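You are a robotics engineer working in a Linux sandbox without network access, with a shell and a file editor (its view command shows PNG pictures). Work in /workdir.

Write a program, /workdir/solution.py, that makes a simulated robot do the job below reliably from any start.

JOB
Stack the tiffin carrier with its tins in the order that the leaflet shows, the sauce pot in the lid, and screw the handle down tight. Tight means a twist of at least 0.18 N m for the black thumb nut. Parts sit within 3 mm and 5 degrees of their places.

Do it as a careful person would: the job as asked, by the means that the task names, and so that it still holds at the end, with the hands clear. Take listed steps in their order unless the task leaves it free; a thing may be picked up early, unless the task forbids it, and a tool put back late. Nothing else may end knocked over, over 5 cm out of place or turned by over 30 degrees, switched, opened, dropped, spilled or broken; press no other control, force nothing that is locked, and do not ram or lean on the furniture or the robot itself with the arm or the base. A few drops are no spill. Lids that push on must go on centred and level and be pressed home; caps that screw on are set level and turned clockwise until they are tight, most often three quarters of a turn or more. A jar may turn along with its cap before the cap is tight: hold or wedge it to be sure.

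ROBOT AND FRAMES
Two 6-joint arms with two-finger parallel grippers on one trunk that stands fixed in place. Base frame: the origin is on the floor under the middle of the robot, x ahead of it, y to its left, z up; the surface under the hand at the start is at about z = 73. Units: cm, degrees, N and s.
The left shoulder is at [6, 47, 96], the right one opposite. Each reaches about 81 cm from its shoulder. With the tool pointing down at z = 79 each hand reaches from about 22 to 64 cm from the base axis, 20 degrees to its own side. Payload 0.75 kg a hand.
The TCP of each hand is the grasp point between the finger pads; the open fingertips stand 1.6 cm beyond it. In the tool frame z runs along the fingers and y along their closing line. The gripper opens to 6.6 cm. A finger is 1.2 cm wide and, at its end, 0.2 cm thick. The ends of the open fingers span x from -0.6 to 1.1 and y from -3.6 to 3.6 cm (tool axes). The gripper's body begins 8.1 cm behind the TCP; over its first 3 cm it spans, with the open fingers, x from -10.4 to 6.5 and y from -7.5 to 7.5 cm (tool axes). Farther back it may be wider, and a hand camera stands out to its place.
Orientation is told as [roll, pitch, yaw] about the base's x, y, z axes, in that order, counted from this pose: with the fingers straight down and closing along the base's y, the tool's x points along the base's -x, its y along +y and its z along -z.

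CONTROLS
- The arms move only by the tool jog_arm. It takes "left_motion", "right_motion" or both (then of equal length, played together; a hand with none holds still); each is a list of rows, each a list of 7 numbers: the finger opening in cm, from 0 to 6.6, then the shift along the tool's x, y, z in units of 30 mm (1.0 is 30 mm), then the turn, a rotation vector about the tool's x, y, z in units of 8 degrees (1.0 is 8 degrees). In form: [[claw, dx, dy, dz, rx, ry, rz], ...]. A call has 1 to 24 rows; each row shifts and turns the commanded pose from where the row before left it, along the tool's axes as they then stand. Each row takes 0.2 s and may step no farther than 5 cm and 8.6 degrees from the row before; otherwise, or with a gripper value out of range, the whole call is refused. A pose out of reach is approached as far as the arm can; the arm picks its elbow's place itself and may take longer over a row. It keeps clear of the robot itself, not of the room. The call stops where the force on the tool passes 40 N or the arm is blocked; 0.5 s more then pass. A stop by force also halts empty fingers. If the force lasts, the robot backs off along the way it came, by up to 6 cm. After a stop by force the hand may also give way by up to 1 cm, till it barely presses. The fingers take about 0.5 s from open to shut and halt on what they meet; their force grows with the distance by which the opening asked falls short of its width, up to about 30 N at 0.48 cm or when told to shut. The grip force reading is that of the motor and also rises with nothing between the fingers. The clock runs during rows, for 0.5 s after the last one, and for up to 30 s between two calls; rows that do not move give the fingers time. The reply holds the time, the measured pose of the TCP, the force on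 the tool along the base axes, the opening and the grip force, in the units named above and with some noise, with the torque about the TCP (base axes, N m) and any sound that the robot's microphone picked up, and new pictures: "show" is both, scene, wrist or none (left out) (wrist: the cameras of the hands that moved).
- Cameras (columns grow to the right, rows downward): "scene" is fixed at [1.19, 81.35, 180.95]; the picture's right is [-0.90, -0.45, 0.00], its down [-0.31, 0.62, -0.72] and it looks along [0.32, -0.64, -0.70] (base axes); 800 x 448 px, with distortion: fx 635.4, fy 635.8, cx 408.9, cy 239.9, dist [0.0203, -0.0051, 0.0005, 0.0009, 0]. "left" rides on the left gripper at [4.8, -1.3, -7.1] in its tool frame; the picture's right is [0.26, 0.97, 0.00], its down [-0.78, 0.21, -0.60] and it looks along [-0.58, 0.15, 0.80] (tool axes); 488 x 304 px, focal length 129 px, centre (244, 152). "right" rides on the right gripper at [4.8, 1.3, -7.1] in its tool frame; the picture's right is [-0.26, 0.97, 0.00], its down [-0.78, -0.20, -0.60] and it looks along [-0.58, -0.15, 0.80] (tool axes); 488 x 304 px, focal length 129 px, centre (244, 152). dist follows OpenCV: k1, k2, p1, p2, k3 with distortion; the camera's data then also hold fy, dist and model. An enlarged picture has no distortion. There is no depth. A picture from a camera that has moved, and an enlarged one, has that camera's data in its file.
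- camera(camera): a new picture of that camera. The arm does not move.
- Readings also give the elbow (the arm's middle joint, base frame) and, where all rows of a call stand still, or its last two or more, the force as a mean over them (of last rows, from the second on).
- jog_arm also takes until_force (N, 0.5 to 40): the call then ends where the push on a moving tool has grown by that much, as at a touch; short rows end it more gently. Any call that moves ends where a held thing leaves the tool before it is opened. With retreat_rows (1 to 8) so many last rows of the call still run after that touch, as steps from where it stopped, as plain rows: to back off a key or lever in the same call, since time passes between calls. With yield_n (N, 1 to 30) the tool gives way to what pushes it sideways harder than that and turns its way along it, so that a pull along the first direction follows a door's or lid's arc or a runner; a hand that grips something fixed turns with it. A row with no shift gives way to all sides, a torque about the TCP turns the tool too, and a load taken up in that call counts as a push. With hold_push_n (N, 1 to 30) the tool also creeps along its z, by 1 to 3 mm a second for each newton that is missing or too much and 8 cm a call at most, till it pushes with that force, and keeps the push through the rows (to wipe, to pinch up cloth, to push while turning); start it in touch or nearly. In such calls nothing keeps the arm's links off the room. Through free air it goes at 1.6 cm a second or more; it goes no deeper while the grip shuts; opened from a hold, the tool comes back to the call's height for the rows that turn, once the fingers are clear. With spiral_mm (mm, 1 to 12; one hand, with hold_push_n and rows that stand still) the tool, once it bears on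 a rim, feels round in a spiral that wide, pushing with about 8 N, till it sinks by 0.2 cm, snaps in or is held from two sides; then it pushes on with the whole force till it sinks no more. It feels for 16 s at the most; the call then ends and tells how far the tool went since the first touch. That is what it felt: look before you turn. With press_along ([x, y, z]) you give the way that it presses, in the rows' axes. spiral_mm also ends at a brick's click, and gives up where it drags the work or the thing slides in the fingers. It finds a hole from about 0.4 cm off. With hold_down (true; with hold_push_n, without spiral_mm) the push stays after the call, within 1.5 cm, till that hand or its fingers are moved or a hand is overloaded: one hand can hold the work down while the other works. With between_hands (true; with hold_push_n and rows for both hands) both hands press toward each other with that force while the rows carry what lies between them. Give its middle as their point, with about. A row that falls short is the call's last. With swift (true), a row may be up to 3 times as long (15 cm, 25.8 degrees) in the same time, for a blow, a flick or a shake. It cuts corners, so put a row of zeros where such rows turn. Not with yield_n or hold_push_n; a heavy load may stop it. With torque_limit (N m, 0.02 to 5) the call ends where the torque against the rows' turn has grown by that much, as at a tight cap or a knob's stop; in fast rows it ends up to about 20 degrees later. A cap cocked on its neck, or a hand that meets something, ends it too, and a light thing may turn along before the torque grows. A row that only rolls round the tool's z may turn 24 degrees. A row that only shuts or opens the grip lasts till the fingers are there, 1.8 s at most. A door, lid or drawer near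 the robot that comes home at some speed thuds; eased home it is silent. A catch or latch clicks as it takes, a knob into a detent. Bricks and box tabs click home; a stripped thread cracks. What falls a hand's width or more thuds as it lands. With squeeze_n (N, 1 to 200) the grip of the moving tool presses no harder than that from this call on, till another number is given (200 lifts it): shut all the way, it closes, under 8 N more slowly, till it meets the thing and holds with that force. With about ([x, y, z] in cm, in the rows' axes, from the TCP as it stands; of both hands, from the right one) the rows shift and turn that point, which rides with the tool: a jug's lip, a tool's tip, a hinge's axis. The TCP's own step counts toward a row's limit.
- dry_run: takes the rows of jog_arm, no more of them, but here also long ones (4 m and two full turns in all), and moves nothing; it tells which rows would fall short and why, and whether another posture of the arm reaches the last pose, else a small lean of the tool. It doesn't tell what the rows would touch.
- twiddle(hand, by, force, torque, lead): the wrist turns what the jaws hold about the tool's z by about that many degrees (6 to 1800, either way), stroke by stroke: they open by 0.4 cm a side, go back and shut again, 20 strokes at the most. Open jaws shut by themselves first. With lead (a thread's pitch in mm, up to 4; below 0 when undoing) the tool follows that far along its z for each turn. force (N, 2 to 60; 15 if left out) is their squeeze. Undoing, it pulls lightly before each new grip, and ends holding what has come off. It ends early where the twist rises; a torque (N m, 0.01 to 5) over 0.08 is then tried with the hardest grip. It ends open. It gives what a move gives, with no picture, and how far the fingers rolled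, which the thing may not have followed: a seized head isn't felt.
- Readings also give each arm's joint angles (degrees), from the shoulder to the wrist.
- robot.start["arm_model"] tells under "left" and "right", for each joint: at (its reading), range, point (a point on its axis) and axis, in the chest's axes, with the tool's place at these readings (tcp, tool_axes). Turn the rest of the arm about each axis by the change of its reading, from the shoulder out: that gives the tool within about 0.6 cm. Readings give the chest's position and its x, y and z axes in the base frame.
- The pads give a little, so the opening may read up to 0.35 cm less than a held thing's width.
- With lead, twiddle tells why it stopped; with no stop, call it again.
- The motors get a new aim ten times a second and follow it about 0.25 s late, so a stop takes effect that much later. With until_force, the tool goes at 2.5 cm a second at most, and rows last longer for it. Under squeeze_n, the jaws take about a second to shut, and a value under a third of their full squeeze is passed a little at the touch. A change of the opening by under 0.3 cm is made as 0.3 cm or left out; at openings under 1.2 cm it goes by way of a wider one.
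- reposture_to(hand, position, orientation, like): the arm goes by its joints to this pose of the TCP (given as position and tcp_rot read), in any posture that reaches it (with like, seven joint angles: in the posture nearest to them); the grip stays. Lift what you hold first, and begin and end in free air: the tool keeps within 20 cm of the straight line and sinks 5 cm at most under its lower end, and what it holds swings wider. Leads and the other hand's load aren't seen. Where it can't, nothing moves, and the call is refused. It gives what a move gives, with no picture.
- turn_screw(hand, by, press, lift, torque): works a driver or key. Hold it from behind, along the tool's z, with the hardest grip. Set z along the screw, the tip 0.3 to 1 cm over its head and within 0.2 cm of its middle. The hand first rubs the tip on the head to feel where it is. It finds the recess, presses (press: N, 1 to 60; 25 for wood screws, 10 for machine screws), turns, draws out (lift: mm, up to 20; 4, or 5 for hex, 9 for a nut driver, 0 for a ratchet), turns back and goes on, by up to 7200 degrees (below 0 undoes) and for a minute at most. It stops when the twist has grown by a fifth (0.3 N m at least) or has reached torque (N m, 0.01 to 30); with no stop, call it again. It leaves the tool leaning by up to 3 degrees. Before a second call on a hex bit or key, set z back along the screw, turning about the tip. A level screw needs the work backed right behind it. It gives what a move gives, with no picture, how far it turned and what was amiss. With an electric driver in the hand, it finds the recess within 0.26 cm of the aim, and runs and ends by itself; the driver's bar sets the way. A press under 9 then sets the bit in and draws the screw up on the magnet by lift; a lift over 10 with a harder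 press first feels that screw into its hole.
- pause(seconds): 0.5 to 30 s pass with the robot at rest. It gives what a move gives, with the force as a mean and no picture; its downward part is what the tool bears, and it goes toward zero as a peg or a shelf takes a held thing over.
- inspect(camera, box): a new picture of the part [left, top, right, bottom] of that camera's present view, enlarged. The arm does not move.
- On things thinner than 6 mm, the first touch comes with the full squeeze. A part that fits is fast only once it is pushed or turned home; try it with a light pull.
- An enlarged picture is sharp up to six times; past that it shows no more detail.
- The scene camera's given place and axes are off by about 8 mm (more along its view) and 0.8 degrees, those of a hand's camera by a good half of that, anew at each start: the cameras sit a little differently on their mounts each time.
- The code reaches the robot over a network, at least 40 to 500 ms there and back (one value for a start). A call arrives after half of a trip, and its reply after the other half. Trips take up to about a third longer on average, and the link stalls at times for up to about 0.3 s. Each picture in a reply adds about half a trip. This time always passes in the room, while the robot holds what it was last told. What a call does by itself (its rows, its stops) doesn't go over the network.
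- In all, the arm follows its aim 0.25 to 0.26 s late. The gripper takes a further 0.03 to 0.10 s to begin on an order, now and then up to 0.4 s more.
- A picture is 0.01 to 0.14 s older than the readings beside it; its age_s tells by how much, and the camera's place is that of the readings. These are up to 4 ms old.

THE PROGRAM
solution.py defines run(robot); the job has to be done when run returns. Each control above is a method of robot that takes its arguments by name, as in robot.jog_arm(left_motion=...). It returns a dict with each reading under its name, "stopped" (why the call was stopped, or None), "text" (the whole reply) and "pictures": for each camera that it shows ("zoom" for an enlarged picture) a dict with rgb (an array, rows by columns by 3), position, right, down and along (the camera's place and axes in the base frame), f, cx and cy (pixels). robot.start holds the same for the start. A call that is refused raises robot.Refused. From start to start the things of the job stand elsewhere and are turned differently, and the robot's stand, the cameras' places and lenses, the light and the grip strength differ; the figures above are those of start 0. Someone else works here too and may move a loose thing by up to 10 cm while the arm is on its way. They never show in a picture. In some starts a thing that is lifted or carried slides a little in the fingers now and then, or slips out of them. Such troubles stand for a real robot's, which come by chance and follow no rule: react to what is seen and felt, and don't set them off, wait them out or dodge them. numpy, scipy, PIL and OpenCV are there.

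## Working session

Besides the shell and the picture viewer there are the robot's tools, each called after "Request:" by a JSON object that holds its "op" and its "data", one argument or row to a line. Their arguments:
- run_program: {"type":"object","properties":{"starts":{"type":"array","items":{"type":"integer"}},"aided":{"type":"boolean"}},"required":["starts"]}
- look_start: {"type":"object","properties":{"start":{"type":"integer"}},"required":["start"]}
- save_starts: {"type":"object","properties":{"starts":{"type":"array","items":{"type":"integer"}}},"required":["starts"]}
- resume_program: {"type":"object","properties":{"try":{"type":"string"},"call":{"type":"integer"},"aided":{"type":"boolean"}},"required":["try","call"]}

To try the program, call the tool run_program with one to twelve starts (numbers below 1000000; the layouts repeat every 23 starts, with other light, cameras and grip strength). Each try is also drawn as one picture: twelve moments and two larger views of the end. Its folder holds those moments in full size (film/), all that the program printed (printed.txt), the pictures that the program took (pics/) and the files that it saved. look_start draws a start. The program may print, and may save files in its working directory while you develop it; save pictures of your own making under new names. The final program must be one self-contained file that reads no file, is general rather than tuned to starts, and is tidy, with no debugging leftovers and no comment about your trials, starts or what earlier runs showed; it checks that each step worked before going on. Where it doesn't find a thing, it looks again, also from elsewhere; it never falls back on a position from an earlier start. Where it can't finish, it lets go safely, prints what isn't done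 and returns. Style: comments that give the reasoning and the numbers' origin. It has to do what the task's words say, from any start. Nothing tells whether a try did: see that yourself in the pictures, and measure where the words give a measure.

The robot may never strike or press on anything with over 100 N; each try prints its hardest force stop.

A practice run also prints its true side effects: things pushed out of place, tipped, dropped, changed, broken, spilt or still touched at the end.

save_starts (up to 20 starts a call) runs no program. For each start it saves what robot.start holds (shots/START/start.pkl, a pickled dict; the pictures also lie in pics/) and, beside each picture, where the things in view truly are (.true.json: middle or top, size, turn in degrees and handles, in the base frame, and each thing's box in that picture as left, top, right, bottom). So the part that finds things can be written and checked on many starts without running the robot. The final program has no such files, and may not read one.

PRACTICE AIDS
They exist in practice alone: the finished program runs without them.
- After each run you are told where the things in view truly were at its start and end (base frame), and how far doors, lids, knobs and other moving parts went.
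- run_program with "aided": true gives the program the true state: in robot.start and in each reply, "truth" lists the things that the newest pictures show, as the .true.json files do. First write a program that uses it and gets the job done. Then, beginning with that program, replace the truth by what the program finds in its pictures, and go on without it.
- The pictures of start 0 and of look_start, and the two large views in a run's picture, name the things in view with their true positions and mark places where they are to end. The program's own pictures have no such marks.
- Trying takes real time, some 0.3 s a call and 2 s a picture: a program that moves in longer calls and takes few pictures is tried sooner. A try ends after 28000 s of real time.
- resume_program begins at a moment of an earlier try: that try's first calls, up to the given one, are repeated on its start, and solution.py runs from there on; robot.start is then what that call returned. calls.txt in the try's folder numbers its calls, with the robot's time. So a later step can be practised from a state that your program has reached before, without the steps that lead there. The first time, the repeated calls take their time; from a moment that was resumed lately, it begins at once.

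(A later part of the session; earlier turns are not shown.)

```bash
cd /workdir; ls runs | tail -12; cat dev/lg.py; cat dev/m.py; grep -n "" runs/043_start113/log.txt | tail -90 | cut -c1-220
```

```text
039_start78
040_start78
041_start78
042_start78
043_start100
043_start101
043_start102
043_start104
043_start108
043_start109
043_start113
043_start114
import sys,re,glob
# lg.py RUN_START from to [pattern]
d=glob.glob('/workdir/runs/%s*'%sys.argv[1])[0]; a,b=int(sys.argv[2]),int(sys.argv[3]); pat=sys.argv[4] if len(sys.argv)>4 else '.'
txt=open(d+'/log.txt').read()
for blk in re.split(r'\n(?=\[\d+\] )',txt):
    m=re.match(r'\[(\d+)\]',blk)
    if not m or not a<=int(m[1])<=b: continue
    if 'TROUBLE' in blk: blk=m[0]+' TROUBLE '+'>'.join(re.findall(r', in (\w+)',blk)[1:])+' :: '+blk.strip().split('\n')[-1][:110]
    if re.search(pat,blk): print(re.sub(r' +',' ',blk.replace('\n',' '))[:260])
import sys,glob,cv2,numpy as np
# m.py run_dir [ncols width] patterns...
d=glob.glob('/workdir/runs/'+sys.argv[1]+'*')[0];nc=int(sys.argv[2]);w=int(sys.argv[3]);fs=[]
for p in sys.argv[4:]: fs+=sorted(glob.glob(f'{d}/{p}' if '/' in p else f'{d}/rep/{p.zfill(4) if p.isdigit() else p}*.png'))
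ims=[]
for f in fs:
    i=cv2.imread(f);i=cv2.resize(i,(w,int(i.shape[0]*w/i.shape[1])),interpolation=cv2.INTER_AREA if w<i.shape[1] else cv2.INTER_CUBIC);cv2.putText(i,f.split('/')[-1][:-4],(3,14),0,.5,(0,0,255),1);ims.append(i)
H=max(i.shape[0] for i in ims);o=np.zeros((H*((len(ims)+nc-1)//nc),w*nc,3),np.uint8)
for k,a in enumerate(ims): o[k//nc*H:k//nc*H+a.shape[0],k%nc*w:k%nc*w+w]=a
cv2.imwrite('/workdir/pics/a.png',o);print(len(fs))
294:  File "solution.py", line 2207, in fit_next
295:    (self.screw_on if thing.kind == "nut" else self.bed)(thing, self.seat[thing.name])
296:    ~~~~~~~~~~~~~~~~~~~~~~~~~~~~~~~~~~~~~~~~~~~~~~~~~~~~^^^^^^^^^^^^^^^^^^^^^^^^^^^^^^
297:  File "solution.py", line 2105, in screw_on
298:    if self.handle_stayed():
299:       ~~~~~~~~~~~~~~~~~~^^
300:  File "solution.py", line 2069, in handle_stayed
301:    self.observe(handle, seat, touched=False, zoomed=True)
302:    ~~~~~~~~~~~~^^^^^^^^^^^^^^^^^^^^^^^^^^^^^^^^^^^^^^^^^^
303:  File "solution.py", line 2358, in g
304:    return f(self, *a, **k)
305:  File "solution.py", line 1890, in observe
306:    raise Lost(thing)
307:<run_path>.Lost: the handle is not where it was
308:
309:[578] look [0.67 0.79]
310:[579] caught 0.34
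311:[582] search handle 0.83 [63.25 -2.   73.8 ] h92.0 t0.0
312:[582] found handle [63.12 -2.79 74.57] h86.8 t5.6 []
313:[582] search handle 1.06 [63.25  0.5  73.8 ] h92.0 t0.0
314:[582] found handle [64.66  1.22 74.49] h97.9 t85.2 [0.45]
315:[584] search handle 0.92 [ 48.  -18.5  73.8] h104.0 t0.0
316:[584] found handle [ 46.12 -17.61  73.8 ] h119.6 t0.0 [0.8]
317:[589] look [0.65 0.73]
318:[591] gauge 0.85 [0.85 0.68] [ 44.67 -14.15  73.79] h121.2 t0.1 [-0.19 -0.64  7.7 ]
319:[595] take nut [-0.02  0.04 -0.12  0.03  0.01  0.26] [-1.5 -2.3 -1.9]
320:[602] look [0.67 0.67]
321:[604] gauge 0.84 [0.85 0.74] [ 44.65 -14.19  73.79] h121.4 t0.1 [-0.54 -0.69  7.57]
322:[611] take nut [-0.18 -0.02 -0.11 -0.26  0.6  -0.16] [-1.9 -1.  -1.2]
323:[615] pull [-2.2 -1.9 -3.5]
324:[616] pull [ 0.   1.  -4.4]
325:[617] pull [-0.3  0.  -3.3]
326:[618] pull [-1.2 -1.3 -2.6]
327:[619] pull [-3.5 -3.3 -2.8]
328:[620] track nut 1 0.9 [0.85 0.85] [-0.28  0.03  0.07  0.43 -1.08 -2.26]
329:[620] relocate nut 1 right [30.6  -5.83 73.8 ] h-15.0 t0.0 0.0 False
330:[624] track nut 1 0.9 [0.89 0.87] [ 0.03 -0.   -0.02 -0.34 -0.85 -0.01]
331:[626] put nut 1 [ 0.02 -0.    0.02  0.28  0.07 -0.16] [-2.  -3.2  1.9]
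332:[631] examined [ 68.49 -45.91 -56.36 -60.17 -38.49 -45.32 -50.64 -39.15 -38.74   4.68]
333:[631] confirm nut 1 0.82 moved 0.03 [30.57 -5.86 73.8 ] h-15.4 t0.0
334:[631] TROUBLE Traceback (most recent call last):
335:  File "solution.py", line 2246, in persist
336:    return step(*arguments)
337:  File "solution.py", line 2205, in fit_next
338:    self.fetch(thing)
339:    ~~~~~~~~~~^^^^^^^
340:  File "solution.py", line 1711, in fetch
341:    raise Trouble(f"the {thing.name} could not be taken")
342:<run_path>.Trouble: the handle could not be taken
343:
344:[635] TROUBLE Traceback (most recent call last):
345:  File "solution.py", line 2246, in persist
346:    return step(*arguments)
347:  File "solution.py", line 2205, in fit_next
348:    self.fetch(thing)
349:    ~~~~~~~~~~^^^^^^^
350:  File "solution.py", line 1711, in fetch
351:    raise Trouble(f"the {thing.name} could not be taken")
352:<run_path>.Trouble: the handle could not be taken
353:
354:[639] TROUBLE Traceback (most recent call last):
355:  File "solution.py", line 2246, in persist
356:    return step(*arguments)
357:  File "solution.py", line 2205, in fit_next
358:    self.fetch(thing)
359:    ~~~~~~~~~~^^^^^^^
360:  File "solution.py", line 1711, in fetch
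361:    raise Trouble(f"the {thing.name} could not be taken")
362:<run_path>.Trouble: the handle could not be taken
363:
364:[643] TROUBLE Traceback (most recent call last):
365:  File "solution.py", line 2246, in persist
366:    return step(*arguments)
367:  File "solution.py", line 2205, in fit_next
368:    self.fetch(thing)
369:    ~~~~~~~~~~^^^^^^^
370:  File "solution.py", line 1711, in fetch
371:    raise Trouble(f"the {thing.name} could not be taken")
372:<run_path>.Trouble: the handle could not be taken
373:
374:[647] TROUBLE Traceback (most recent call last):
375:  File "solution.py", line 2246, in persist
376:    return step(*arguments)
377:  File "solution.py", line 2205, in fit_next
378:    self.fetch(thing)
379:    ~~~~~~~~~~^^^^^^^
380:  File "solution.py", line 1711, in fetch
381:    raise Trouble(f"the {thing.name} could not be taken")
382:<run_path>.Trouble: the handle could not be taken
383:
```

View /workdir/runs/043_start113/film.png

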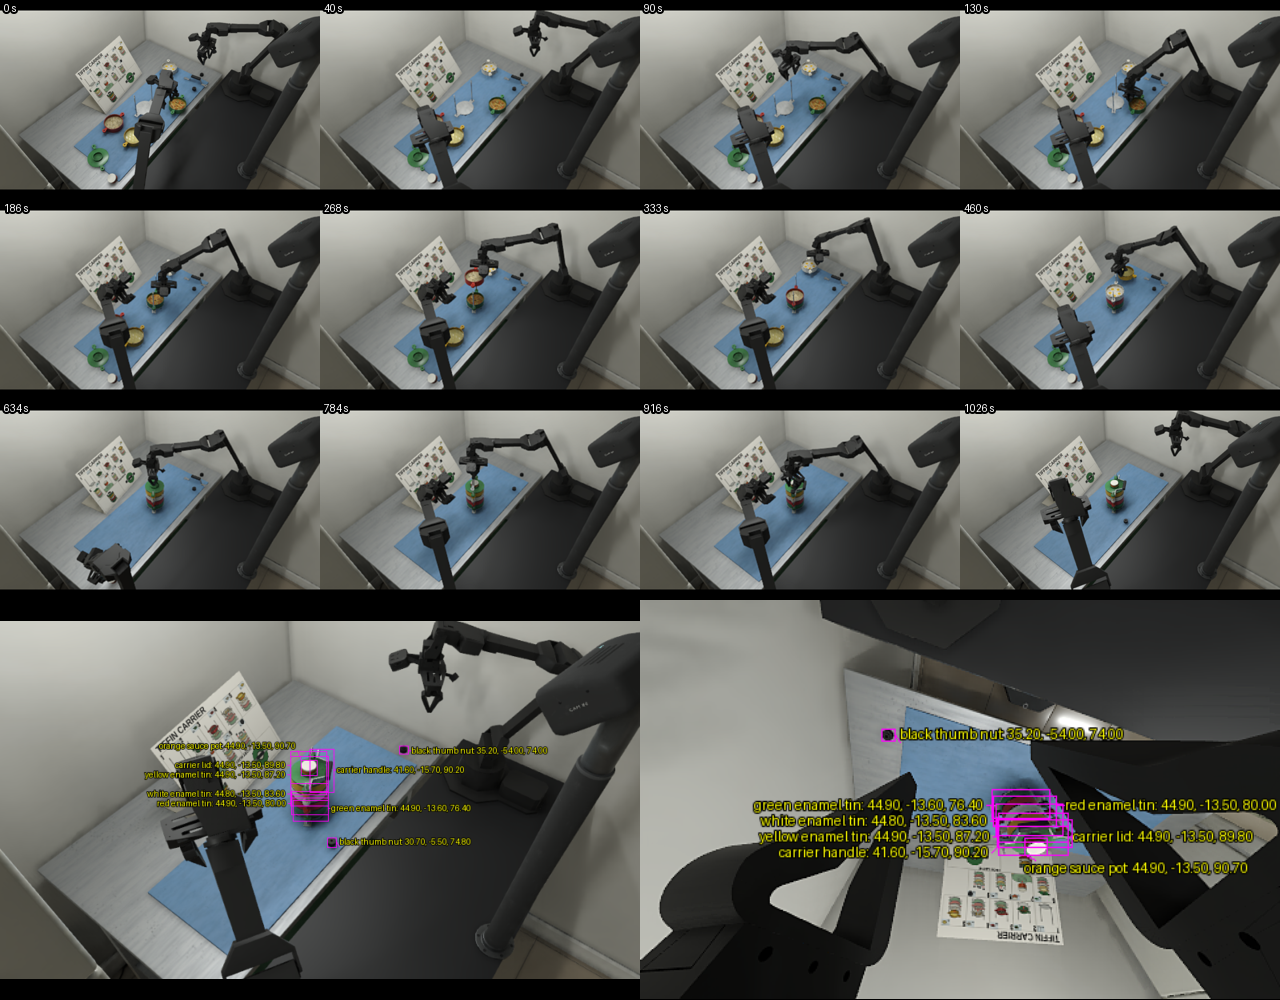

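```bash
cd /workdir; python dev/lg.py 043_start113 480 590; ls runs/043_start113/rep | awk -F_ '$1+0>=535 && $1+0<=580' | grep png | tr '\n' ' '; grep -E "^(54[0-9]|55[0-9]|56[0-9]|57[0-9]) " runs/043_start113/moves.txt | sed -E 's/left_[a-z_ ]+: (\[[^]]*\]|[-0-9.]+) \| //g' | cut -c1-420
```

```text
[481] confirm handle 0.96 moved 0.02 [ 34.43 -45.23 73.96] h7.2 t0.3
[489] at handle [-0.02 0.02 0.26 -0.11 0. -0.38] [-3.4 -0.4 2.2]
[490] shut 1.72 1.64 [-0.18 0.06 0.24 0.02 0.02 0.12]
[492] track handle 0.89 [0.86 0.82] [-0.12 -0.04 0.07 -0.2 0.5 -0.22]
[495] confirm frame 0.7 moved 0.1 [ 44.71 -14.17 73.8 ] h120.8 t0.0
[498] look [0.68 0.84]
[500] track handle 0.96 [1.27 1.3 1.31] [ 0.03 -0.01 -0.05 0.48 0.23 0.21]
[500] whole [0.71 0.95] [ 44.73 -14.1 73.8 ] h121.0 t0.0 [-1.68 -2.66 15.77 -1.67 -0.68 15.66]
[500] hold 5.0 0.87 33.96
[503] look [0.68 0.85]
[505] track handle 0.98 [1.33 1.31 1.3 ] [ 0. -0. 0.01 0.11 -0.05 0.04]
[505] whole [0.68 0.94] [ 44.79 -14.14 73.8 ] h121.9 t0.0 [ 0.76 -2.88 7.38 0.84 2.07 6.95]
[506] zooms [0.68 0.71 0.82] [ 44.65 -14.06 73.8 ] h120.6 t0.0 [-0.38 2.48 5.82 -0.35 -0.29 5.51] 0.25
[508] trimmed 0.03 [-0.21 -0.25 5.06 -0.21 -0.22 5.05]
[509] plunged [-0.7 1.75 -3.06 -0.7 1.45 -2.64]
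[512] look [0.69 0.75]
[514] track handle 0.95 [1.28 1.27 1.23] [ 0.01 0.01 -0.03 0.02 0.37 -0.46]
[514] whole [0.67 0.96] [ 44.67 -14.14 73.78] h120.8 t0.2 [ -0.03 -0.87 -12.91 -0.01 1.09 -11.7 ]
[515] zooms [0.67 0.67 0.89] [ 44.67 -14.22 73.78] h120.7 t0.5 [ -0.26 0.48 -13.8 -0.26 0.82 -12.65] 1.56
[517] seated None [ 1.25 -0.32 2.35 1.26 -0.38 1.21] [-2.7 -1.4 4.7]
[521] look [0.68 0.73]
[523] whole [0.59 0.95] [ 44.65 -14.2 73.8 ] h120.6 t0.1 [ 0.17 0.3 -23.08 0.19 0.42 -25.32]
[525] zooms [0.71 0.66 0.65 0.75] [ 44.65 -14.14 73.8 ] h120.8 t0.1 [ 0.14 0.46 -23.44 0.15 0.31 -25.05] 0.56
[525] sits handle [ 0.14 0.46 1.56 0.15 0.31 -0.05] 0.56
[525] SAVED installed handle
[528] examined [ 55.92 -29.34 -48.92 -34.37 -45.59 -41.98 -36.7 -36.88 -33.47 0. ]
[528] confirm nut 1 0.78 moved 0.21 [ 31.15 -38.35 73.8 ] h1.8 t0.0
[531] examined [ 64.34 -45. -34.14 -48.34 -58.02 -46.93 -33.49 -46. -53.72 -87.42]
[531] confirm nut 1 0.8 moved 0.03 [ 31.14 -38.37 73.8 ] h0.2 t0.0
[533] at nut 1 [ 0.09 -0.04 0.06 -0.11 0.06 0.02] [1.2 0.6 2.8]
[534] shut 2.5 2.6 [ 0.08 -0.06 0.07 -0.11 0.06 -0.08]
[536] track nut 1 0.92 [0.88 0.88] [-0.1 0.08 0.05 0.65 -0.31 -0.14]
[539] confirm frame 0.66 moved 0.29 [ 44.67 -14.11 73.8 ] h120.7 t0.1
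[542] look [0.64 0.52]
[543] track nut 1 0.95 [1.4 1.34 1.35] [-0.02 0. 0.03 -0.46 0.3 0.13]
[543] whole [0.5 0.92] [ 44.79 -14.05 73.8 ] h121.1 t0.0 [ 0.81 1.13 17.06]
[543] hold 1.01 0.21 29.2
[546] look [0.63 0.54]
[547] track nut 1 0.94 [1.32 1.34 1.34] [-0.04 -0.01 0.08 -0.01 0.03 1.08]
[547] whole [0.73 0.94] [ 44.8 -14.1 73.8] h121.2 t0.0 [1.13 0.42 6.15]
[548] zooms [0.89 0.83] [ 44.81 -14.05 73.8 ] h121.3 t0.0 [0.79 0.25 6.01] 0.22
[554] trimmed 0.04 [-0.19 -0.37 7.37]
[555] plunged [-0.08 -0.13 -1.86]
[560] look [0.64]
[560] look [0.64 0.52]
[561] track nut 1 0.84 [1.26 1.25 1.22] [-0.04 -0. 0.07 -0.18 0.17 -0.02]
[561] whole [0.75 0.82] [ 44.69 -14.06 73.79] h120.9 t0.3 [ 0.12 -0.24 -11.74]
[562] zooms [0.94 0.79] [ 44.78 -14.09 73.75] h121.1 t0.2 [ -0.28 -0.28 -11.13] 0.94
[566] look [0.7 0.7]
[568] look [0.7 0.73]
[570] whole [0.44 0.43] [ 44.74 -14.05 73.79] h121.1 t0.0 [ 3.36 5.3 -29.59 3.64 14.13 -32.33]
[571] zooms [0.35 0.36] [ 44.81 -14.06 73.79] h121.2 t0.0 [ 2.93 6.11 -29.95 3.19 14.18 -33.46] 40.04
[571] TROUBLE fit_next>screw_on>handle_stayed>g>observe :: <run_path>.Lost: the handle is not where it was
[578] look [0.67 0.79]
[579] caught 0.34
[582] search handle 0.83 [63.25 -2. 73.8 ] h92.0 t0.0
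[582] found handle [63.12 -2.79 74.57] h86.8 t5.6 []
[582] search handle 1.06 [63.25 0.5 73.8 ] h92.0 t0.0
[582] found handle [64.66 1.22 74.49] h97.9 t85.2 [0.45]
[584] search handle 0.92 [ 48. -18.5 73.8] h104.0 t0.0
[584] found handle [ 46.12 -17.61 73.8 ] h119.6 t0.0 [0.8]
[589] look [0.65 0.73]
0536_right.png 0539_left.png 0541_left.png 0542_right.png 0543_zoom.png 0545_left.png 0546_right.png 0547_zoom.png 0548_zoom.png 0559_left.png 0560_right.png 0561_zoom.png 0562_zoom.png 0565_left.png 0566_right.png 0567_left.png 0568_right.png 0569_zoom.png 0570_zoom.png 0571_zoom.png 0577_left.png 0578_right.png 0579_zoom.png 540 jog_arm time: 840.3 | right_position: [40.82, -6.59, 96.24] | right_tcp_rot: [-0.1, -1.6, 80.1] | right_ft_force: [-0.4, -0.1, 2.0] | right_ft_torque: [-0.15, 0.05, -0.03] | right_finger_gap: 2.5 | right_grip_force: 23.3 | right_joint angles: [49.0, 37.2, 0.0, 53.0, 0.7, 88.4, -31.1] | right_elbow: [21.01, -29.71, 116.3] | right joints allow a turn about the tool's z of: [200.0, -140.0] | chest position: [0.0, 0.
544 jog_arm time: 844.2 | right_position: [40.78, -6.69, 95.05] | right_tcp_rot: [-0.8, -1.7, 80.9] | right_ft_force: [7.4, 7.6, 0.6] | right_ft_torque: [-0.07, 0.11, 0.01] | right_finger_gap: 2.5 | right_grip_force: 23.1 | right_joint angles: [49.1, 36.6, 0.0, 56.4, 0.2, 85.3, -31.8] | right_elbow: [20.8, -29.89, 116.5] | right joints allow a turn about the tool's z of: [200.0, -140.0] | chest position: [0.0, 0.01, 
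549 jog_arm time: 849.0 | right_position: [40.6, -6.83, 95.09] | right_tcp_rot: [-0.5, -1.3, 81.0] | right_ft_force: [-1.5, -2.1, -2.4] | right_ft_torque: [0.04, -0.13, -0.02] | right_finger_gap: 2.5 | right_grip_force: 23.0 | right_joint angles: [49.1, 36.4, 0.0, 56.5, 0.3, 85.7, -31.9] | right_elbow: [20.79, -29.88, 116.6] | right joints allow a turn about the tool's z of: [200.0, -140.0] | chest position: [0.0, 0.
550 jog_arm time: 850.0 | right_position: [40.73, -6.5, 95.12] | right_tcp_rot: [-0.7, -2.2, 81.0] | right_ft_force: [1.6, 2.9, 0.0] | right_ft_torque: [-0.06, 0.14, -0.02] | right_finger_gap: 2.5 | right_grip_force: 23.0 | right_joint angles: [49.1, 36.4, 0.0, 56.5, 0.5, 84.8, -31.9] | right_elbow: [20.79, -29.88, 116.6] | right joints allow a turn about the tool's z of: [200.0, -140.0] | chest position: [0.0, 0.01,
551 jog_arm time: 851.0 | right_position: [40.75, -6.81, 95.11] | right_tcp_rot: [-0.9, -1.4, 81.0] | right_ft_force: [-0.7, -1.3, -1.0] | right_ft_torque: [0.13, -0.1, 0.0] | right_finger_gap: 2.5 | right_grip_force: 23.2 | right_joint angles: [49.1, 36.4, 0.0, 56.5, 0.0, 85.5, -31.9] | right_elbow: [20.79, -29.88, 116.6] | right joints allow a turn about the tool's z of: [200.0, -140.0] | chest position: [0.0, 0.01
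552 jog_arm time: 852.1 | right_position: [40.74, -6.64, 95.16] | right_tcp_rot: [-0.8, -2.0, 81.0] | right_ft_force: [4.1, 4.6, 1.6] | right_ft_torque: [-0.16, 0.05, 0.0] | right_finger_gap: 2.5 | right_grip_force: 23.0 | right_joint angles: [49.1, 36.4, 0.0, 56.5, 0.4, 85.1, -31.9] | right_elbow: [20.79, -29.88, 116.6] | right joints allow a turn about the tool's z of: [200.0, -140.0] | chest position: [0.0, 0.01, 
553 jog_arm time: 853.1 | right_position: [40.65, -6.81, 95.17] | right_tcp_rot: [-0.5, -1.4, 81.0] | right_ft_force: [-0.8, -0.6, -0.8] | right_ft_torque: [0.11, -0.07, -0.02] | right_finger_gap: 2.5 | right_grip_force: 22.4 | right_joint angles: [49.1, 36.4, 0.0, 56.5, 0.3, 85.7, -31.9] | right_elbow: [20.79, -29.88, 116.6] | right joints allow a turn about the tool's z of: [200.0, -140.0] | chest position: [0.0, 0
554 jog_arm time: 854.1 | right_position: [40.7, -6.76, 95.2] | right_tcp_rot: [-0.7, -1.6, 81.0] | right_ft_force: [-3.6, -4.7, -2.1] | right_ft_torque: [-0.04, 0.03, 0.01] | right_finger_gap: 2.5 | right_grip_force: 23.1 | right_joint angles: [49.1, 36.4, 0.0, 56.5, 0.3, 85.5, -31.9] | right_elbow: [20.79, -29.88, 116.6] | right joints allow a turn about the tool's z of: [200.0, -140.0] | chest position: [0.0, 0.01
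555 jog_arm time: 855.2 | right_position: [40.73, -6.72, 94.27] | right_tcp_rot: [-0.4, -1.1, 81.0] | right_ft_force: [0.6, 0.9, 4.5] | right_ft_torque: [-0.03, 0.1, -0.01] | right_finger_gap: 2.5 | right_grip_force: 23.0 | right_joint angles: [49.1, 37.2, 0.0, 56.8, 0.2, 84.9, -31.9] | right_elbow: [21.0, -29.69, 116.3] | right joints allow a turn about the tool's z of: [200.0, -140.0] | chest position: [0.0, 0.01, 
556 jog_arm time: 857.2 | right_position: [40.74, -6.73, 93.88] | right_tcp_rot: [0.6, -0.4, 11.7] | right_ft_force: [-4.3, -6.0, -2.2] | right_ft_torque: [0.1, -0.17, 0.03] | right_finger_gap: 2.5 | right_grip_force: 22.8 | right_joint angles: [49.1, 37.7, 0.0, 56.6, 0.2, 85.1, 37.3] | right_elbow: [21.12, -29.59, 116.1] | right joints allow a turn about the tool's z of: [130.0, -210.0] | chest position: [0.0, 0.01,
557 jog_arm time: 859.2 | right_position: [40.72, -6.69, 93.87] | right_tcp_rot: [-0.1, -0.7, 80.7] | right_ft_force: [-1.9, 0.1, 1.7] | right_ft_torque: [-0.05, 0.06, -0.01] | right_finger_gap: 2.5 | right_grip_force: 23.2 | right_joint angles: [49.1, 37.7, 0.0, 56.5, 0.3, 85.1, -31.6] | right_elbow: [21.12, -29.59, 116.1] | right joints allow a turn about the tool's z of: [200.0, -140.0] | chest position: [0.0, 0.0
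558 jog_arm time: 860.4 | right_position: [40.73, -6.67, 93.35] | right_tcp_rot: [-0.2, -0.8, 80.7] | right_ft_force: [0.9, 0.6, 2.0] | right_ft_torque: [-0.1, 0.13, 0.04] | right_finger_gap: 2.5 | right_grip_force: 23.0 | right_joint angles: [49.1, 37.8, 0.0, 57.5, 0.3, 84.0, -31.7] | right_elbow: [21.09, -29.5, 116.09] | right joints allow a turn about the tool's z of: [200.0, -140.0] | chest position: [0.0, 0.01, 
563 jog_arm time: 866.6 | right_position: [40.66, -6.75, 93.01] | right_tcp_rot: [0.2, -0.2, 80.8] | right_ft_force: [-5.7, -6.7, -1.8] | right_mean force: [-4.55, -5.53, -1.01] | right_ft_torque: [0.15, -0.03, 0.02] | right_finger_gap: 3.39 | right_grip_force: 0.0 | right_joint angles: [49.2, 38.1, 0.0, 57.5, 0.2, 84.3, -31.7] | right_elbow: [21.19, -29.38, 115.91] | right joints allow a turn about the tool's z of: 
564 jog_arm time: 868.1 | right_position: [40.74, -6.71, 96.34] | right_tcp_rot: [-0.1, -0.6, 80.8] | right_ft_force: [2.5, 2.0, -1.6] | right_ft_torque: [0.12, -0.02, -0.02] | right_finger_gap: 3.39 | right_grip_force: 0.1 | right_joint angles: [49.2, 37.6, 0.0, 52.0, 0.2, 89.9, -31.7] | right_elbow: [21.11, -29.59, 116.09] | right joints allow a turn about the tool's z of: [200.0, -140.0] | chest position: [0.0, 0.
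572 jog_arm time: 875.9 | right_position: [40.73, -6.71, 96.61] | right_tcp_rot: [-0.2, -0.8, 80.8] | right_ft_force: [3.0, 4.4, -1.0] | right_mean force: [3.07, 3.94, -0.73] | right_ft_torque: [0.03, 0.01, 0.0] | right_finger_gap: 3.39 | right_grip_force: 0.0 | right_joint angles: [49.2, 37.4, 0.0, 52.0, 0.2, 89.9, -31.7] | right_elbow: [20.99, -29.6, 116.2] | left joints allow a turn about the tool's z of: [70.0, -
573 jog_arm time: 877.7 | right_position: [40.74, -6.71, 96.66] | right_tcp_rot: [-0.3, -0.8, 80.8] | right_ft_force: [3.7, 3.6, -0.5] | right_ft_torque: [0.05, 0.07, 0.01] | right_finger_gap: 3.39 | right_grip_force: 0.0 | right_joint angles: [49.2, 37.3, 0.0, 52.0, 0.2, 89.9, -31.7] | right_elbow: [20.98, -29.72, 116.19] | left joints allow a turn about the tool's z of: [70.0, -270.0] | chest position: [0.0, 0.01, 
574 jog_arm time: 879.1 | right_position: [40.74, -6.68, 96.68] | right_tcp_rot: [-0.3, -0.9, 80.8] | right_ft_force: [2.7, 3.7, -1.2] | right_ft_torque: [0.05, 0.04, 0.01] | right_finger_gap: 3.39 | right_grip_force: 0.1 | right_joint angles: [49.2, 37.3, 0.0, 52.0, 0.2, 89.9, -31.7] | right_elbow: [21.01, -29.69, 116.28] | left joints allow a turn about the tool's z of: [80.0, -260.0] | chest position: [0.0, 0.01, 
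575 jog_arm time: 880.7 | right_position: [40.73, -6.7, 96.91] | right_tcp_rot: [-0.3, -0.9, 80.8] | right_ft_force: [-1.8, -2.3, -1.8] | right_mean force: [-0.49, -0.67, -2.09] | right_ft_torque: [0.09, -0.06, -0.02] | right_finger_gap: 4.39 | right_grip_force: 0.0 | right_joint angles: [49.2, 37.2, 0.0, 51.6, 0.2, 90.3, -31.7] | right_elbow: [21.01, -29.69, 116.28] | right joints allow a turn about the tool's z of:
576 jog_arm time: 882.1 | right_position: [40.7, -6.8, 99.3] | right_tcp_rot: [0.0, -0.3, 80.8] | right_ft_force: [-6.4, -7.0, -2.6] | right_ft_torque: [0.12, -0.07, 0.0] | right_finger_gap: 4.39 | right_grip_force: 0.1 | right_joint angles: [49.2, 38.1, 0.0, 45.5, 0.2, 96.1, -31.7] | right_elbow: [21.17, -29.51, 115.89] | right joints allow a turn about the tool's z of: [200.0, -140.0] | chest position: [0.0, 0.01, 
```

```bash
cd /workdir; python dev/lg.py 043_start104 0 900 | tail -100
```

```text
[581] confirm handle 0.88 moved 0.1 [ 56.49 -40.7 74.9 ] h-105.0 t92.9
[583] confirm handle 0.77 moved 0.07 [ 56.49 -40.69 74.9 ] h-105.1 t92.9
[586] at handle [-0.08 -0.04 -0.12 -0.22 -0. 0.12] [ 4.8 1.9 -4.4]
[587] shut 0.27 0.4 [ 0.05 -0.11 -0.09 -0.4 0.01 -0.32]
[589] track handle 0.9 [0.76 0.8 ] [-0.23 -0.17 -0.49 -0.63 1.22 -0.43]
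[592] track handle 0.98 [0.96 0.96] [ 0.09 -0.02 0.06 -0.09 -1.51 0.66]
[595] put handle [-0.08 0.12 -0.18 -0.16 -0.15 0.37] [-7.1 -1.4 8.8]
[600] confirm handle 0.91 moved 0.45 [ 56.76 -42.42 73.8 ] h134.3 t0.0
[602] confirm handle 0.97 moved 0.03 [ 56.74 -42.41 73.8 ] h134.4 t0.1
[604] confirm handle 0.94 moved 0.02 [ 56.74 -42.41 73.8 ] h134.4 t0.1
[606] at handle [ 0.01 -0.04 0.08 0.08 -0.09 -0.1 ] [-1.1 -0.6 2.3]
[607] shut 1.7 1.64 [-0.03 -0.01 0.12 0.01 0.13 0. ]
[609] track handle 0.98 [0.93 0.94] [-0.06 -0.06 0.07 -1.27 0.83 0.39]
[612] confirm frame 0.8 moved 0.16 [ 48.47 -18.06 73.8 ] h116.3 t0.0
[616] look [0.79 0.86]
[618] track handle 0.97 [1.3 1.3 1.28] [ 0.03 0.03 -0.16 0.52 -0.73 -0.13]
[618] whole [0.89 0.95] [ 48.37 -18.09 73.8 ] h115.9 t0.0 [-1.2 -0.49 18.87 -1.18 -1.45 16.99]
[618] hold 5.0 0.91 33.25
[621] look [0.79 0.8 ]
[623] track handle 0.98 [1.28 1.35 1.33] [-0.01 -0.01 -0.02 -0. 0. 0.21]
[623] whole [0.88 0.91] [ 48.4 -18.09 73.8 ] h116.0 t0.0 [-0.27 -1.3 5.52 -0.27 -0.95 5.57]
[624] zooms [0.75 0.74 0.68] [ 48.39 -18.02 73.8 ] h116.5 t0.0 [-1.66 0.88 4.39 -1.65 -0.28 5.47] 0.4
[634] trimmed 0.06 [0.04 0.55 6.78 0.04 0.13 6.77]
[635] plunged [-0.28 0.58 -6.2 -0.28 0.05 -5.52]
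[638] look [0.77 0.78]
[640] track handle 0.97 [1.28 1.31 1.32] [-0.02 -0.02 -0.16 0.58 -0.38 0.78]
[640] whole [0.83 0.93] [ 48.43 -18.02 73.79] h116.5 t0.0 [ 0.59 -3.18 -10.03 0.64 -0.02 -11.71]
[641] zooms [0.75 0.77 0.68] [ 48.39 -18.06 73.77] h116.7 t0.4 [ -0.06 -1.13 -11.51 -0.05 -0.52 -12.83] 0.53
[643] seated None [ 0.08 -0.49 1.04 0.08 -0.42 0.91] [6.6 4. 4.4]
[647] look [0.75 0.78]
[649] whole [0.8 0.91] [ 48.44 -18.04 73.8 ] h116.3 t0.0 [ -0.57 -0.69 -24.22 -0.57 -0.16 -24.6 ]
[651] zooms [0.82 0.72 0.77 0.78] [ 48.46 -17.94 73.8 ] h116.6 t0.0 [ -0.74 0.07 -24.15 -0.74 0.08 -24.36] 0.14
[651] sits handle [-0.74 0.07 0.85 -0.74 0.08 0.64] 0.14
[651] SAVED installed handle
[654] examined [ 54.09 -44.45 -52.6 -70.6 -64.09 -39.1 -70.51 -51.31 -44.44 4.18]
[654] confirm nut 1 0.78 moved 0.1 [ 43.62 -43.88 73.79] h44.3 t0.0
[658] examined [ 60.53 -37.6 -51.33 -50.09 -46.7 -61.77 -62.32 -58.91 -41.36 7.63]
[658] confirm nut 1 0.81 moved 0.03 [ 43.66 -43.89 73.79] h44.4 t0.0
[660] at nut 1 [ 0.04 0.07 -0.05 0.05 0.17 -0.08] [ 1.3 -0.3 2.6]
[661] shut 2.4 2.6 [ 0.02 0.09 -0.01 0.13 0.38 0.02]
[663] track nut 1 0.96 [0.88 0.91] [-0.17 0.02 0.23 -0.3 -0.04 4.15]
[666] confirm frame 0.72 moved 0.27 [ 48.48 -17.94 73.8 ] h116.5 t0.0
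[669] look [0.73]
[669] look [0.74 0.49]
[670] track nut 1 0.93 [1.22 1.08 1.03] [-0. 0. -0.02 0.11 -1.1 0.01]
[670] whole [1. 0.93] [ 48.29 -17.92 73.8 ] h114.6 t0.0 [ 0.35 -2.11 15.77]
[670] hold 0.95 1.91 26.18
[673] look [0.73]
[673] look [0.74 0.48]
[674] track nut 1 0.91 [1.03 0.97 0.94] [-0.13 -0.03 0.25 -0.6 0.62 -0.03]
[674] whole [0.82 0.87] [ 48.28 -17.88 73.81] h114.8 t0.0 [ 0.44 -1.08 7.41]
[675] zooms [0.94 0.83] [ 48.24 -17.77 73.81] h114.7 t0.0 [ 0.92 -0.8 7.4 ] 1.11
[684] trimmed 0.05 [0.48 0.04 8.11]
[685] plunged [-0.96 -0.54 -2.15]
[690] look [0.74 0.51]
[691] track nut 1 0.95 [1.34 1.33 1.35] [-0.07 -0.03 0.21 -0.77 -3.88 -0.85]
[691] whole [0.9 0.95] [ 48.24 -17.85 73.78] h114.7 t0.4 [ -0.76 0.28 -13.61]
[692] zooms [0.89 0.82] [ 48.16 -17.93 73.79] h114.8 t0.7 [ -0.12 0.2 -14. ] 0.58
[696] look [0.77 0.62]
[698] look [0.78 0.73]
[700] whole [0.88 0.88] [ 48.31 -17.94 73.8 ] h114.7 t0.0 [ -0.49 0.46 -20.83 -0.49 1.47 -19.79]
[701] zooms [0.86 0.84 0.63] [ 48.3 -17.87 73.8 ] h114.8 t0.1 [ -0.7 1.46 -21.32 -0.7 1.07 -20.84] 17.84
[701] sits handle [-0.7 1.46 3.68 -0.7 1.07 4.16] 17.84
[701] SAVED installed pot
[703] look [0.78 0.7 ]
[705] whole [0.86 0.84] [ 48.3 -17.95 73.8 ] h114.8 t0.0 [ -0.54 0.2 -21.05 -0.52 1.65 -19.65]
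[706] zooms [0.84 0.82 0.6 ] [ 48.32 -17.87 73.79] h114.9 t0.1 [ -0.67 1.41 -21.35 -0.67 0.98 -20.78] 17.73
[706] sits handle [-0.67 1.41 3.65 -0.67 0.98 4.22] 17.73
[712] TROUBLE fit_next>bed>close_on>settle>move>follow>send :: <run_path>.Stopped: the right arm stopped: stopped in row 5 (right hand): the force on the tool passed its lim
[719] look [0.79 0.79]
[721] whole [0.91 0.6 ] [ 48.26 -17.89 73.8 ] h114.9 t0.0 [ -2.61 0.5 -20.58 -2.32 2.01 -29.76]
[723] zooms [0.37 0.36 0.37 0.59] [ 48.3 -17.88 73.8 ] h114.8 t0.0 [ -1.65 1.3 -20.25 -1.48 2.11 -27.1 ] 26.7
[723] TROUBLE fit_next>bed>g>observe :: <run_path>.Lost: the handle is not where it was
[731] look [0.78 0.73]
[732] caught 0.34
[737] search handle 1.08 [ 56.25 -18.75 73.8 ] h128.0 t0.0
[737] found handle [ 56.25 -18.75 73.8 ] h128.0 t0.0 []
[737] search handle 1.27 [ 55.5 -23.75 73.8 ] h112.0 t0.0
[737] found handle [ 55.77 -22.84 74.79] h101.7 t81.8 [0.79]
[743] look [0.74 0.67]
[745] gauge 0.85 [0.84 0.66] [ 48.21 -17.82 73.79] h114.7 t0.1 [ 0.67 -0.5 11.67]
[750] take nut [-0.02 0.01 -0.01 -0.04 0.06 -0.12] [ 0.6 -0.2 0.7]
[757] look [0.72 0.74]
[759] gauge 0.88 [0.77 0.61] [ 48.12 -17.81 73.79] h116.4 t0.1 [ 0.55 0.89 10.88]
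[765] take nut [ 0.01 -0.05 0.05 0.2 0.23 -0.1 ] [-0.9 -0.2 -1. ]
[769] pull [ 2. 1.9 -0.4]
[770] pull [-2.6 -2.6 -2.9]
[771] pull [-3.9 -2.7 -3. ]
[772] pull [-2.2 -2.7 -2.5]
[773] pull [-1.6 -2.2 -3.7]
[774] track nut 1 0.93 [0.86 0.83] [-0.12 -0.07 0.29 1.6 -2.94 0.04]
[774] relocate nut 1 right [ 35.74 -27.69 73.8 ] h-60.0 t0.0 0.0 False
[777] track nut 1 0.92 [0.88 0.91] [ 0.01 -0.01 -0. 0.39 -0.6 0.58]
[780] put nut 1 [ 0.07 -0.02 -0.02 0.08 0.01 -0.04] [-0.2 -0.3 1.9]
[785] examined [ 47.92 -58.41 -55.67 -56.45 -41.41 -54.59 -60.83 -65.16 -42.71 -0.21]
[785] confirm nut 1 0.73 moved 0.13 [ 35.54 -27.66 73.8 ] h-60.9 t0.0
[785] TROUBLE fit_next>fetch :: <run_path>.Trouble: the handle could not be taken
[790] TROUBLE fit_next>fetch :: <run_path>.Trouble: the handle could not be taken
[795] TROUBLE fit_next>fetch :: <run_path>.Trouble: the handle could not be taken
[800] TROUBLE fit_next>fetch :: <run_path>.Trouble: the handle could not be taken
```

```bash
cd /workdir; python dev/m.py 043_start113 3 520 545 546 547 548 559 560 561 562 565 566 569 570
```

```text
12
```

View /workdir/pics/a.png

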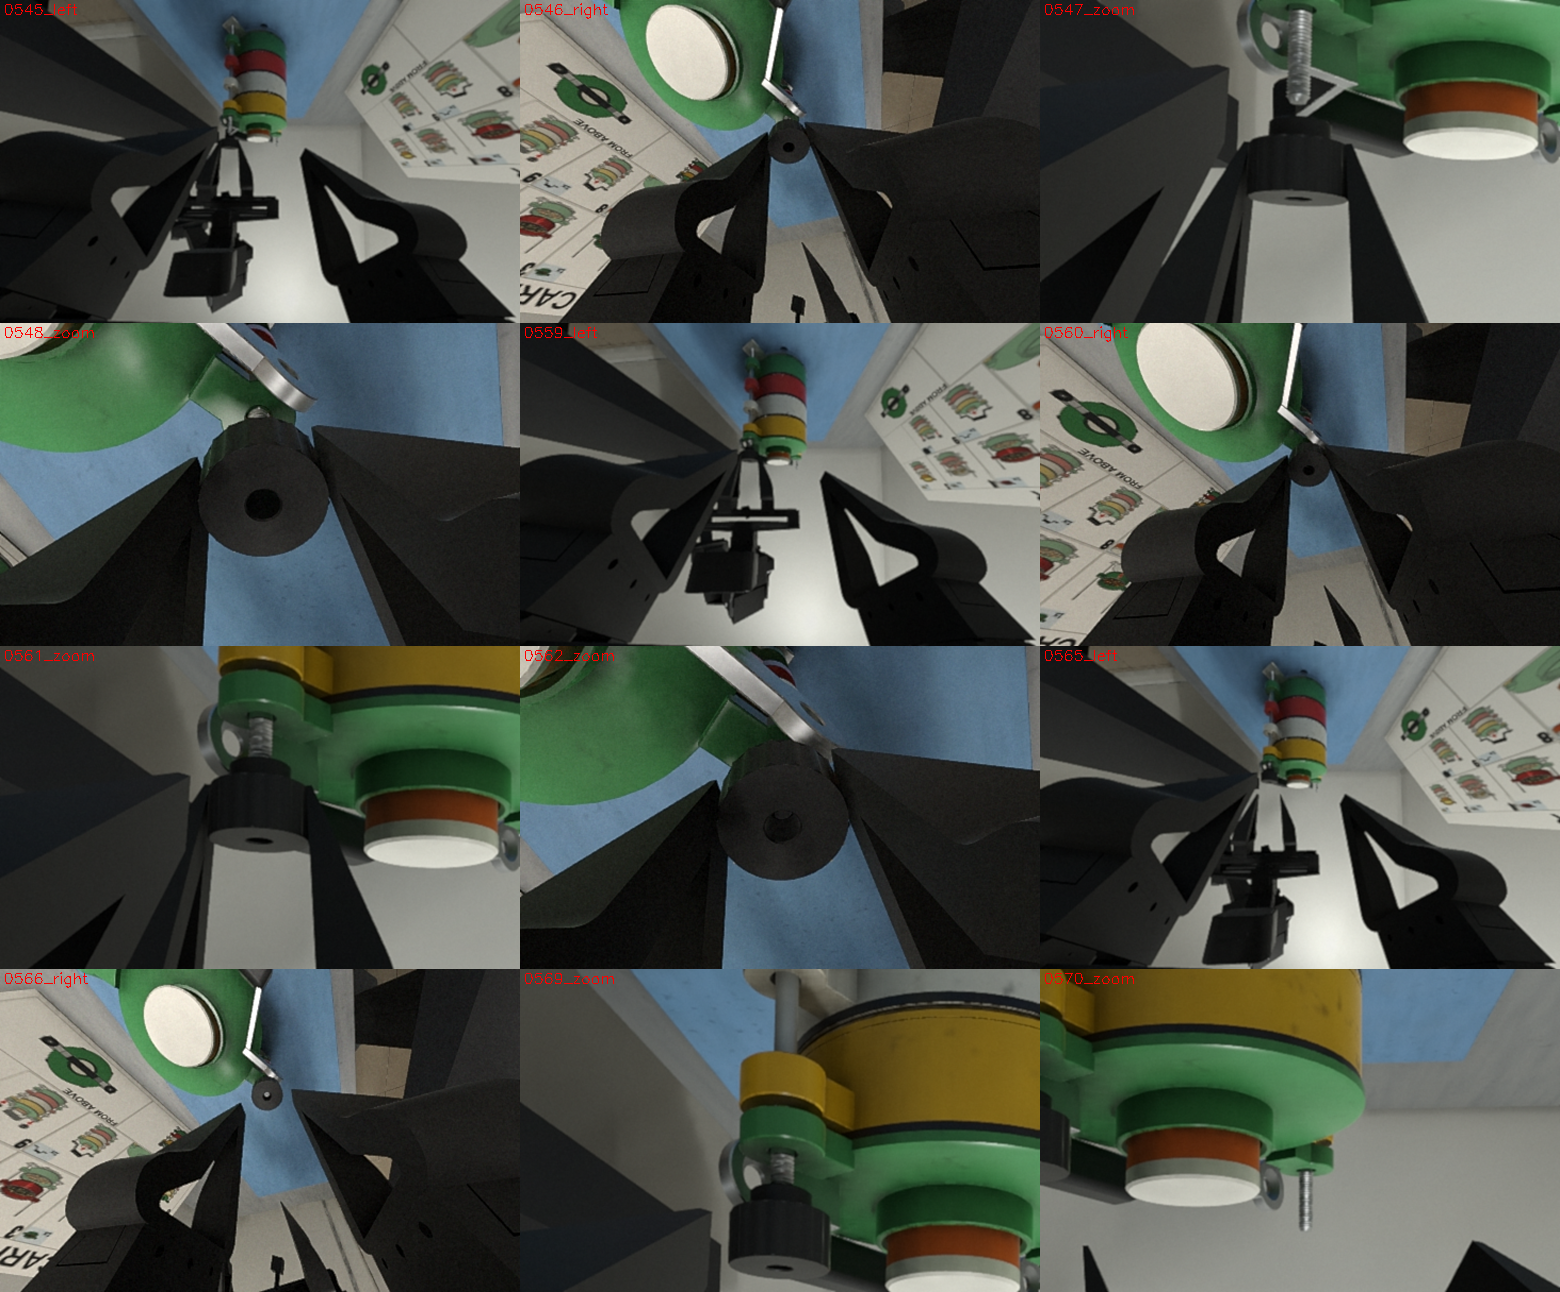

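```bash
cd /workdir; python dev/m.py 043_start113 3 520 520 521 522 523 524 525 527 536 539 541 542 543; grep -E "^(51[5-9]|52[0-9]|53[0-9]|540) " runs/043_start113/moves.txt | sed -E 's/right_(elbow|ft_torque|grip_force): (\[[^]]*\]|[-0-9.]+) \| //g; s/\| (right|left) joints allow[^|]*//g; s/\| chest.*//' | cut -c1-330
```

```text
12
516 jog_arm time: 803.2 | left_position: [46.83, 4.1, 97.0] | left_tcp_rot: [15.1, -47.0, -118.5] | left_ft_force: [0.3, -0.3, -0.2] | left_ft_torque: [0.02, -0.02, 0.01] | left_finger_gap: 6.6 | left_grip_force: 0.0 | left_joint angles: [33.1, 35.1, 0.0, 68.3, 50.2, 62.6, -97.5] | left_elbow: [24.5, 34.92, 117.11] | right_posit
517 jog_arm time: 804.7 | left_position: [46.83, 4.1, 97.0] | left_tcp_rot: [15.1, -47.0, -118.5] | left_ft_force: [0.5, 0.0, -0.2] | left_ft_torque: [0.0, 0.01, 0.01] | left_finger_gap: 6.6 | left_grip_force: 0.1 | left_joint angles: [33.1, 35.1, 0.0, 68.3, 50.2, 62.6, -97.5] | left_elbow: [24.5, 34.92, 117.11] | right_position
518 jog_arm time: 806.4 | left_position: [46.83, 4.1, 97.0] | left_tcp_rot: [15.1, -47.0, -118.5] | left_ft_force: [-0.2, -0.3, 0.6] | left_mean force: [0.1, 0.2, 0.08] | left_ft_torque: [0.04, 0.01, 0.0] | left_finger_gap: 6.6 | left_grip_force: 0.1 | left_joint angles: [33.1, 35.1, 0.0, 68.3, 50.2, 62.6, -97.5] | left_elbow: [
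519 jog_arm time: 808.4 | left_position: [46.83, 4.1, 97.0] | left_tcp_rot: [15.1, -47.0, -118.5] | left_ft_force: [0.1, -0.4, 0.1] | left_ft_torque: [-0.01, 0.03, 0.01] | left_finger_gap: 6.6 | left_grip_force: 0.1 | left_joint angles: [33.1, 35.1, 0.0, 68.3, 50.2, 62.6, -97.5] | left_elbow: [24.5, 34.92, 117.11] | right_positi
526 jog_arm time: 818.9 | left_position: [46.83, 4.1, 97.0] | left_tcp_rot: [15.1, -47.0, -118.5] | left_ft_force: [1.5, 0.0, 0.3] | left_ft_torque: [-0.03, -0.02, 0.03] | left_finger_gap: 6.6 | left_grip_force: 0.1 | left_joint angles: [33.1, 35.1, 0.0, 68.3, 50.2, 62.6, -97.5] | left_elbow: [24.5, 34.92, 117.11] | right_positi
529 jog_arm time: 822.0 | left_position: [46.83, 4.1, 97.0] | left_tcp_rot: [15.1, -47.0, -118.5] | left_ft_force: [-0.2, 0.7, 0.1] | left_ft_torque: [0.01, 0.02, 0.03] | left_finger_gap: 6.6 | left_grip_force: 0.1 | left_joint angles: [33.1, 35.1, 0.0, 68.3, 50.2, 62.6, -97.5] | left_elbow: [24.5, 34.92, 117.11] | right_positio
532 jog_arm time: 824.9 | left_position: [46.83, 4.1, 97.0] | left_tcp_rot: [15.1, -47.0, -118.5] | left_ft_force: [0.1, 1.0, 0.1] | left_ft_torque: [0.02, 0.02, 0.04] | left_finger_gap: 6.6 | left_grip_force: 0.1 | left_joint angles: [33.1, 35.1, 0.0, 68.3, 50.2, 62.6, -97.5] | left_elbow: [24.5, 34.92, 117.11] | right_position
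533 jog_arm time: 826.3 | left_position: [46.83, 4.1, 97.0] | left_tcp_rot: [15.1, -47.0, -118.5] | left_ft_force: [0.8, -0.6, -0.8] | left_ft_torque: [-0.01, 0.01, -0.01] | left_finger_gap: 6.6 | left_grip_force: 0.1 | left_joint angles: [33.1, 35.1, 0.0, 68.3, 50.2, 62.6, -97.5] | left_elbow: [24.5, 34.92, 117.11] | right_posi
534 jog_arm time: 827.9 | left_position: [46.83, 4.1, 97.0] | left_tcp_rot: [15.1, -47.0, -118.5] | left_ft_force: [-0.1, 0.3, 0.7] | left_mean force: [0.13, 0.12, -0.1] | left_ft_torque: [-0.03, -0.01, 0.02] | left_finger_gap: 6.6 | left_grip_force: 0.0 | left_joint angles: [33.1, 35.1, 0.0, 68.3, 50.2, 62.6, -97.5] | left_elbo
535 jog_arm time: 829.9 | left_position: [46.83, 4.1, 97.0] | left_tcp_rot: [15.1, -47.0, -118.5] | left_ft_force: [0.3, 0.2, 0.3] | left_ft_torque: [0.03, 0.0, -0.04] | left_finger_gap: 6.6 | left_grip_force: 0.2 | left_joint angles: [33.1, 35.1, 0.0, 68.3, 50.2, 62.6, -97.5] | left_elbow: [24.5, 34.92, 117.11] | right_position
537 jog_arm time: 836.3 | left_position: [46.83, 4.1, 97.0] | left_tcp_rot: [15.1, -47.0, -118.5] | left_ft_force: [0.0, 0.1, -0.3] | left_ft_torque: [0.0, -0.01, -0.01] | left_finger_gap: 6.6 | left_grip_force: 0.1 | left_joint angles: [33.1, 35.1, 0.0, 68.3, 50.2, 62.6, -97.5] | left_elbow: [24.5, 34.92, 117.11] | right_positi
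538 jog_arm time: 838.3 | left_position: [46.83, 4.1, 97.0] | left_tcp_rot: [15.1, -47.0, -118.5] | left_ft_force: [0.2, -0.4, -0.2] | left_ft_torque: [-0.03, 0.01, -0.01] | left_finger_gap: 6.6 | left_grip_force: 0.1 | left_joint angles: [33.1, 35.1, 0.0, 68.3, 50.2, 62.6, -97.5] | left_elbow: [24.5, 34.92, 117.11] | right_posi
540 jog_arm time: 840.3 | left_position: [46.83, 4.1, 97.0] | left_tcp_rot: [15.1, -47.0, -118.5] | left_ft_force: [0.6, -0.4, -0.6] | left_ft_torque: [-0.01, -0.03, -0.02] | left_finger_gap: 6.6 | left_grip_force: 0.2 | left_joint angles: [33.1, 35.1, 0.0, 68.3, 50.2, 62.6, -97.5] | left_elbow: [24.5, 34.92, 117.11] | right_pos
```

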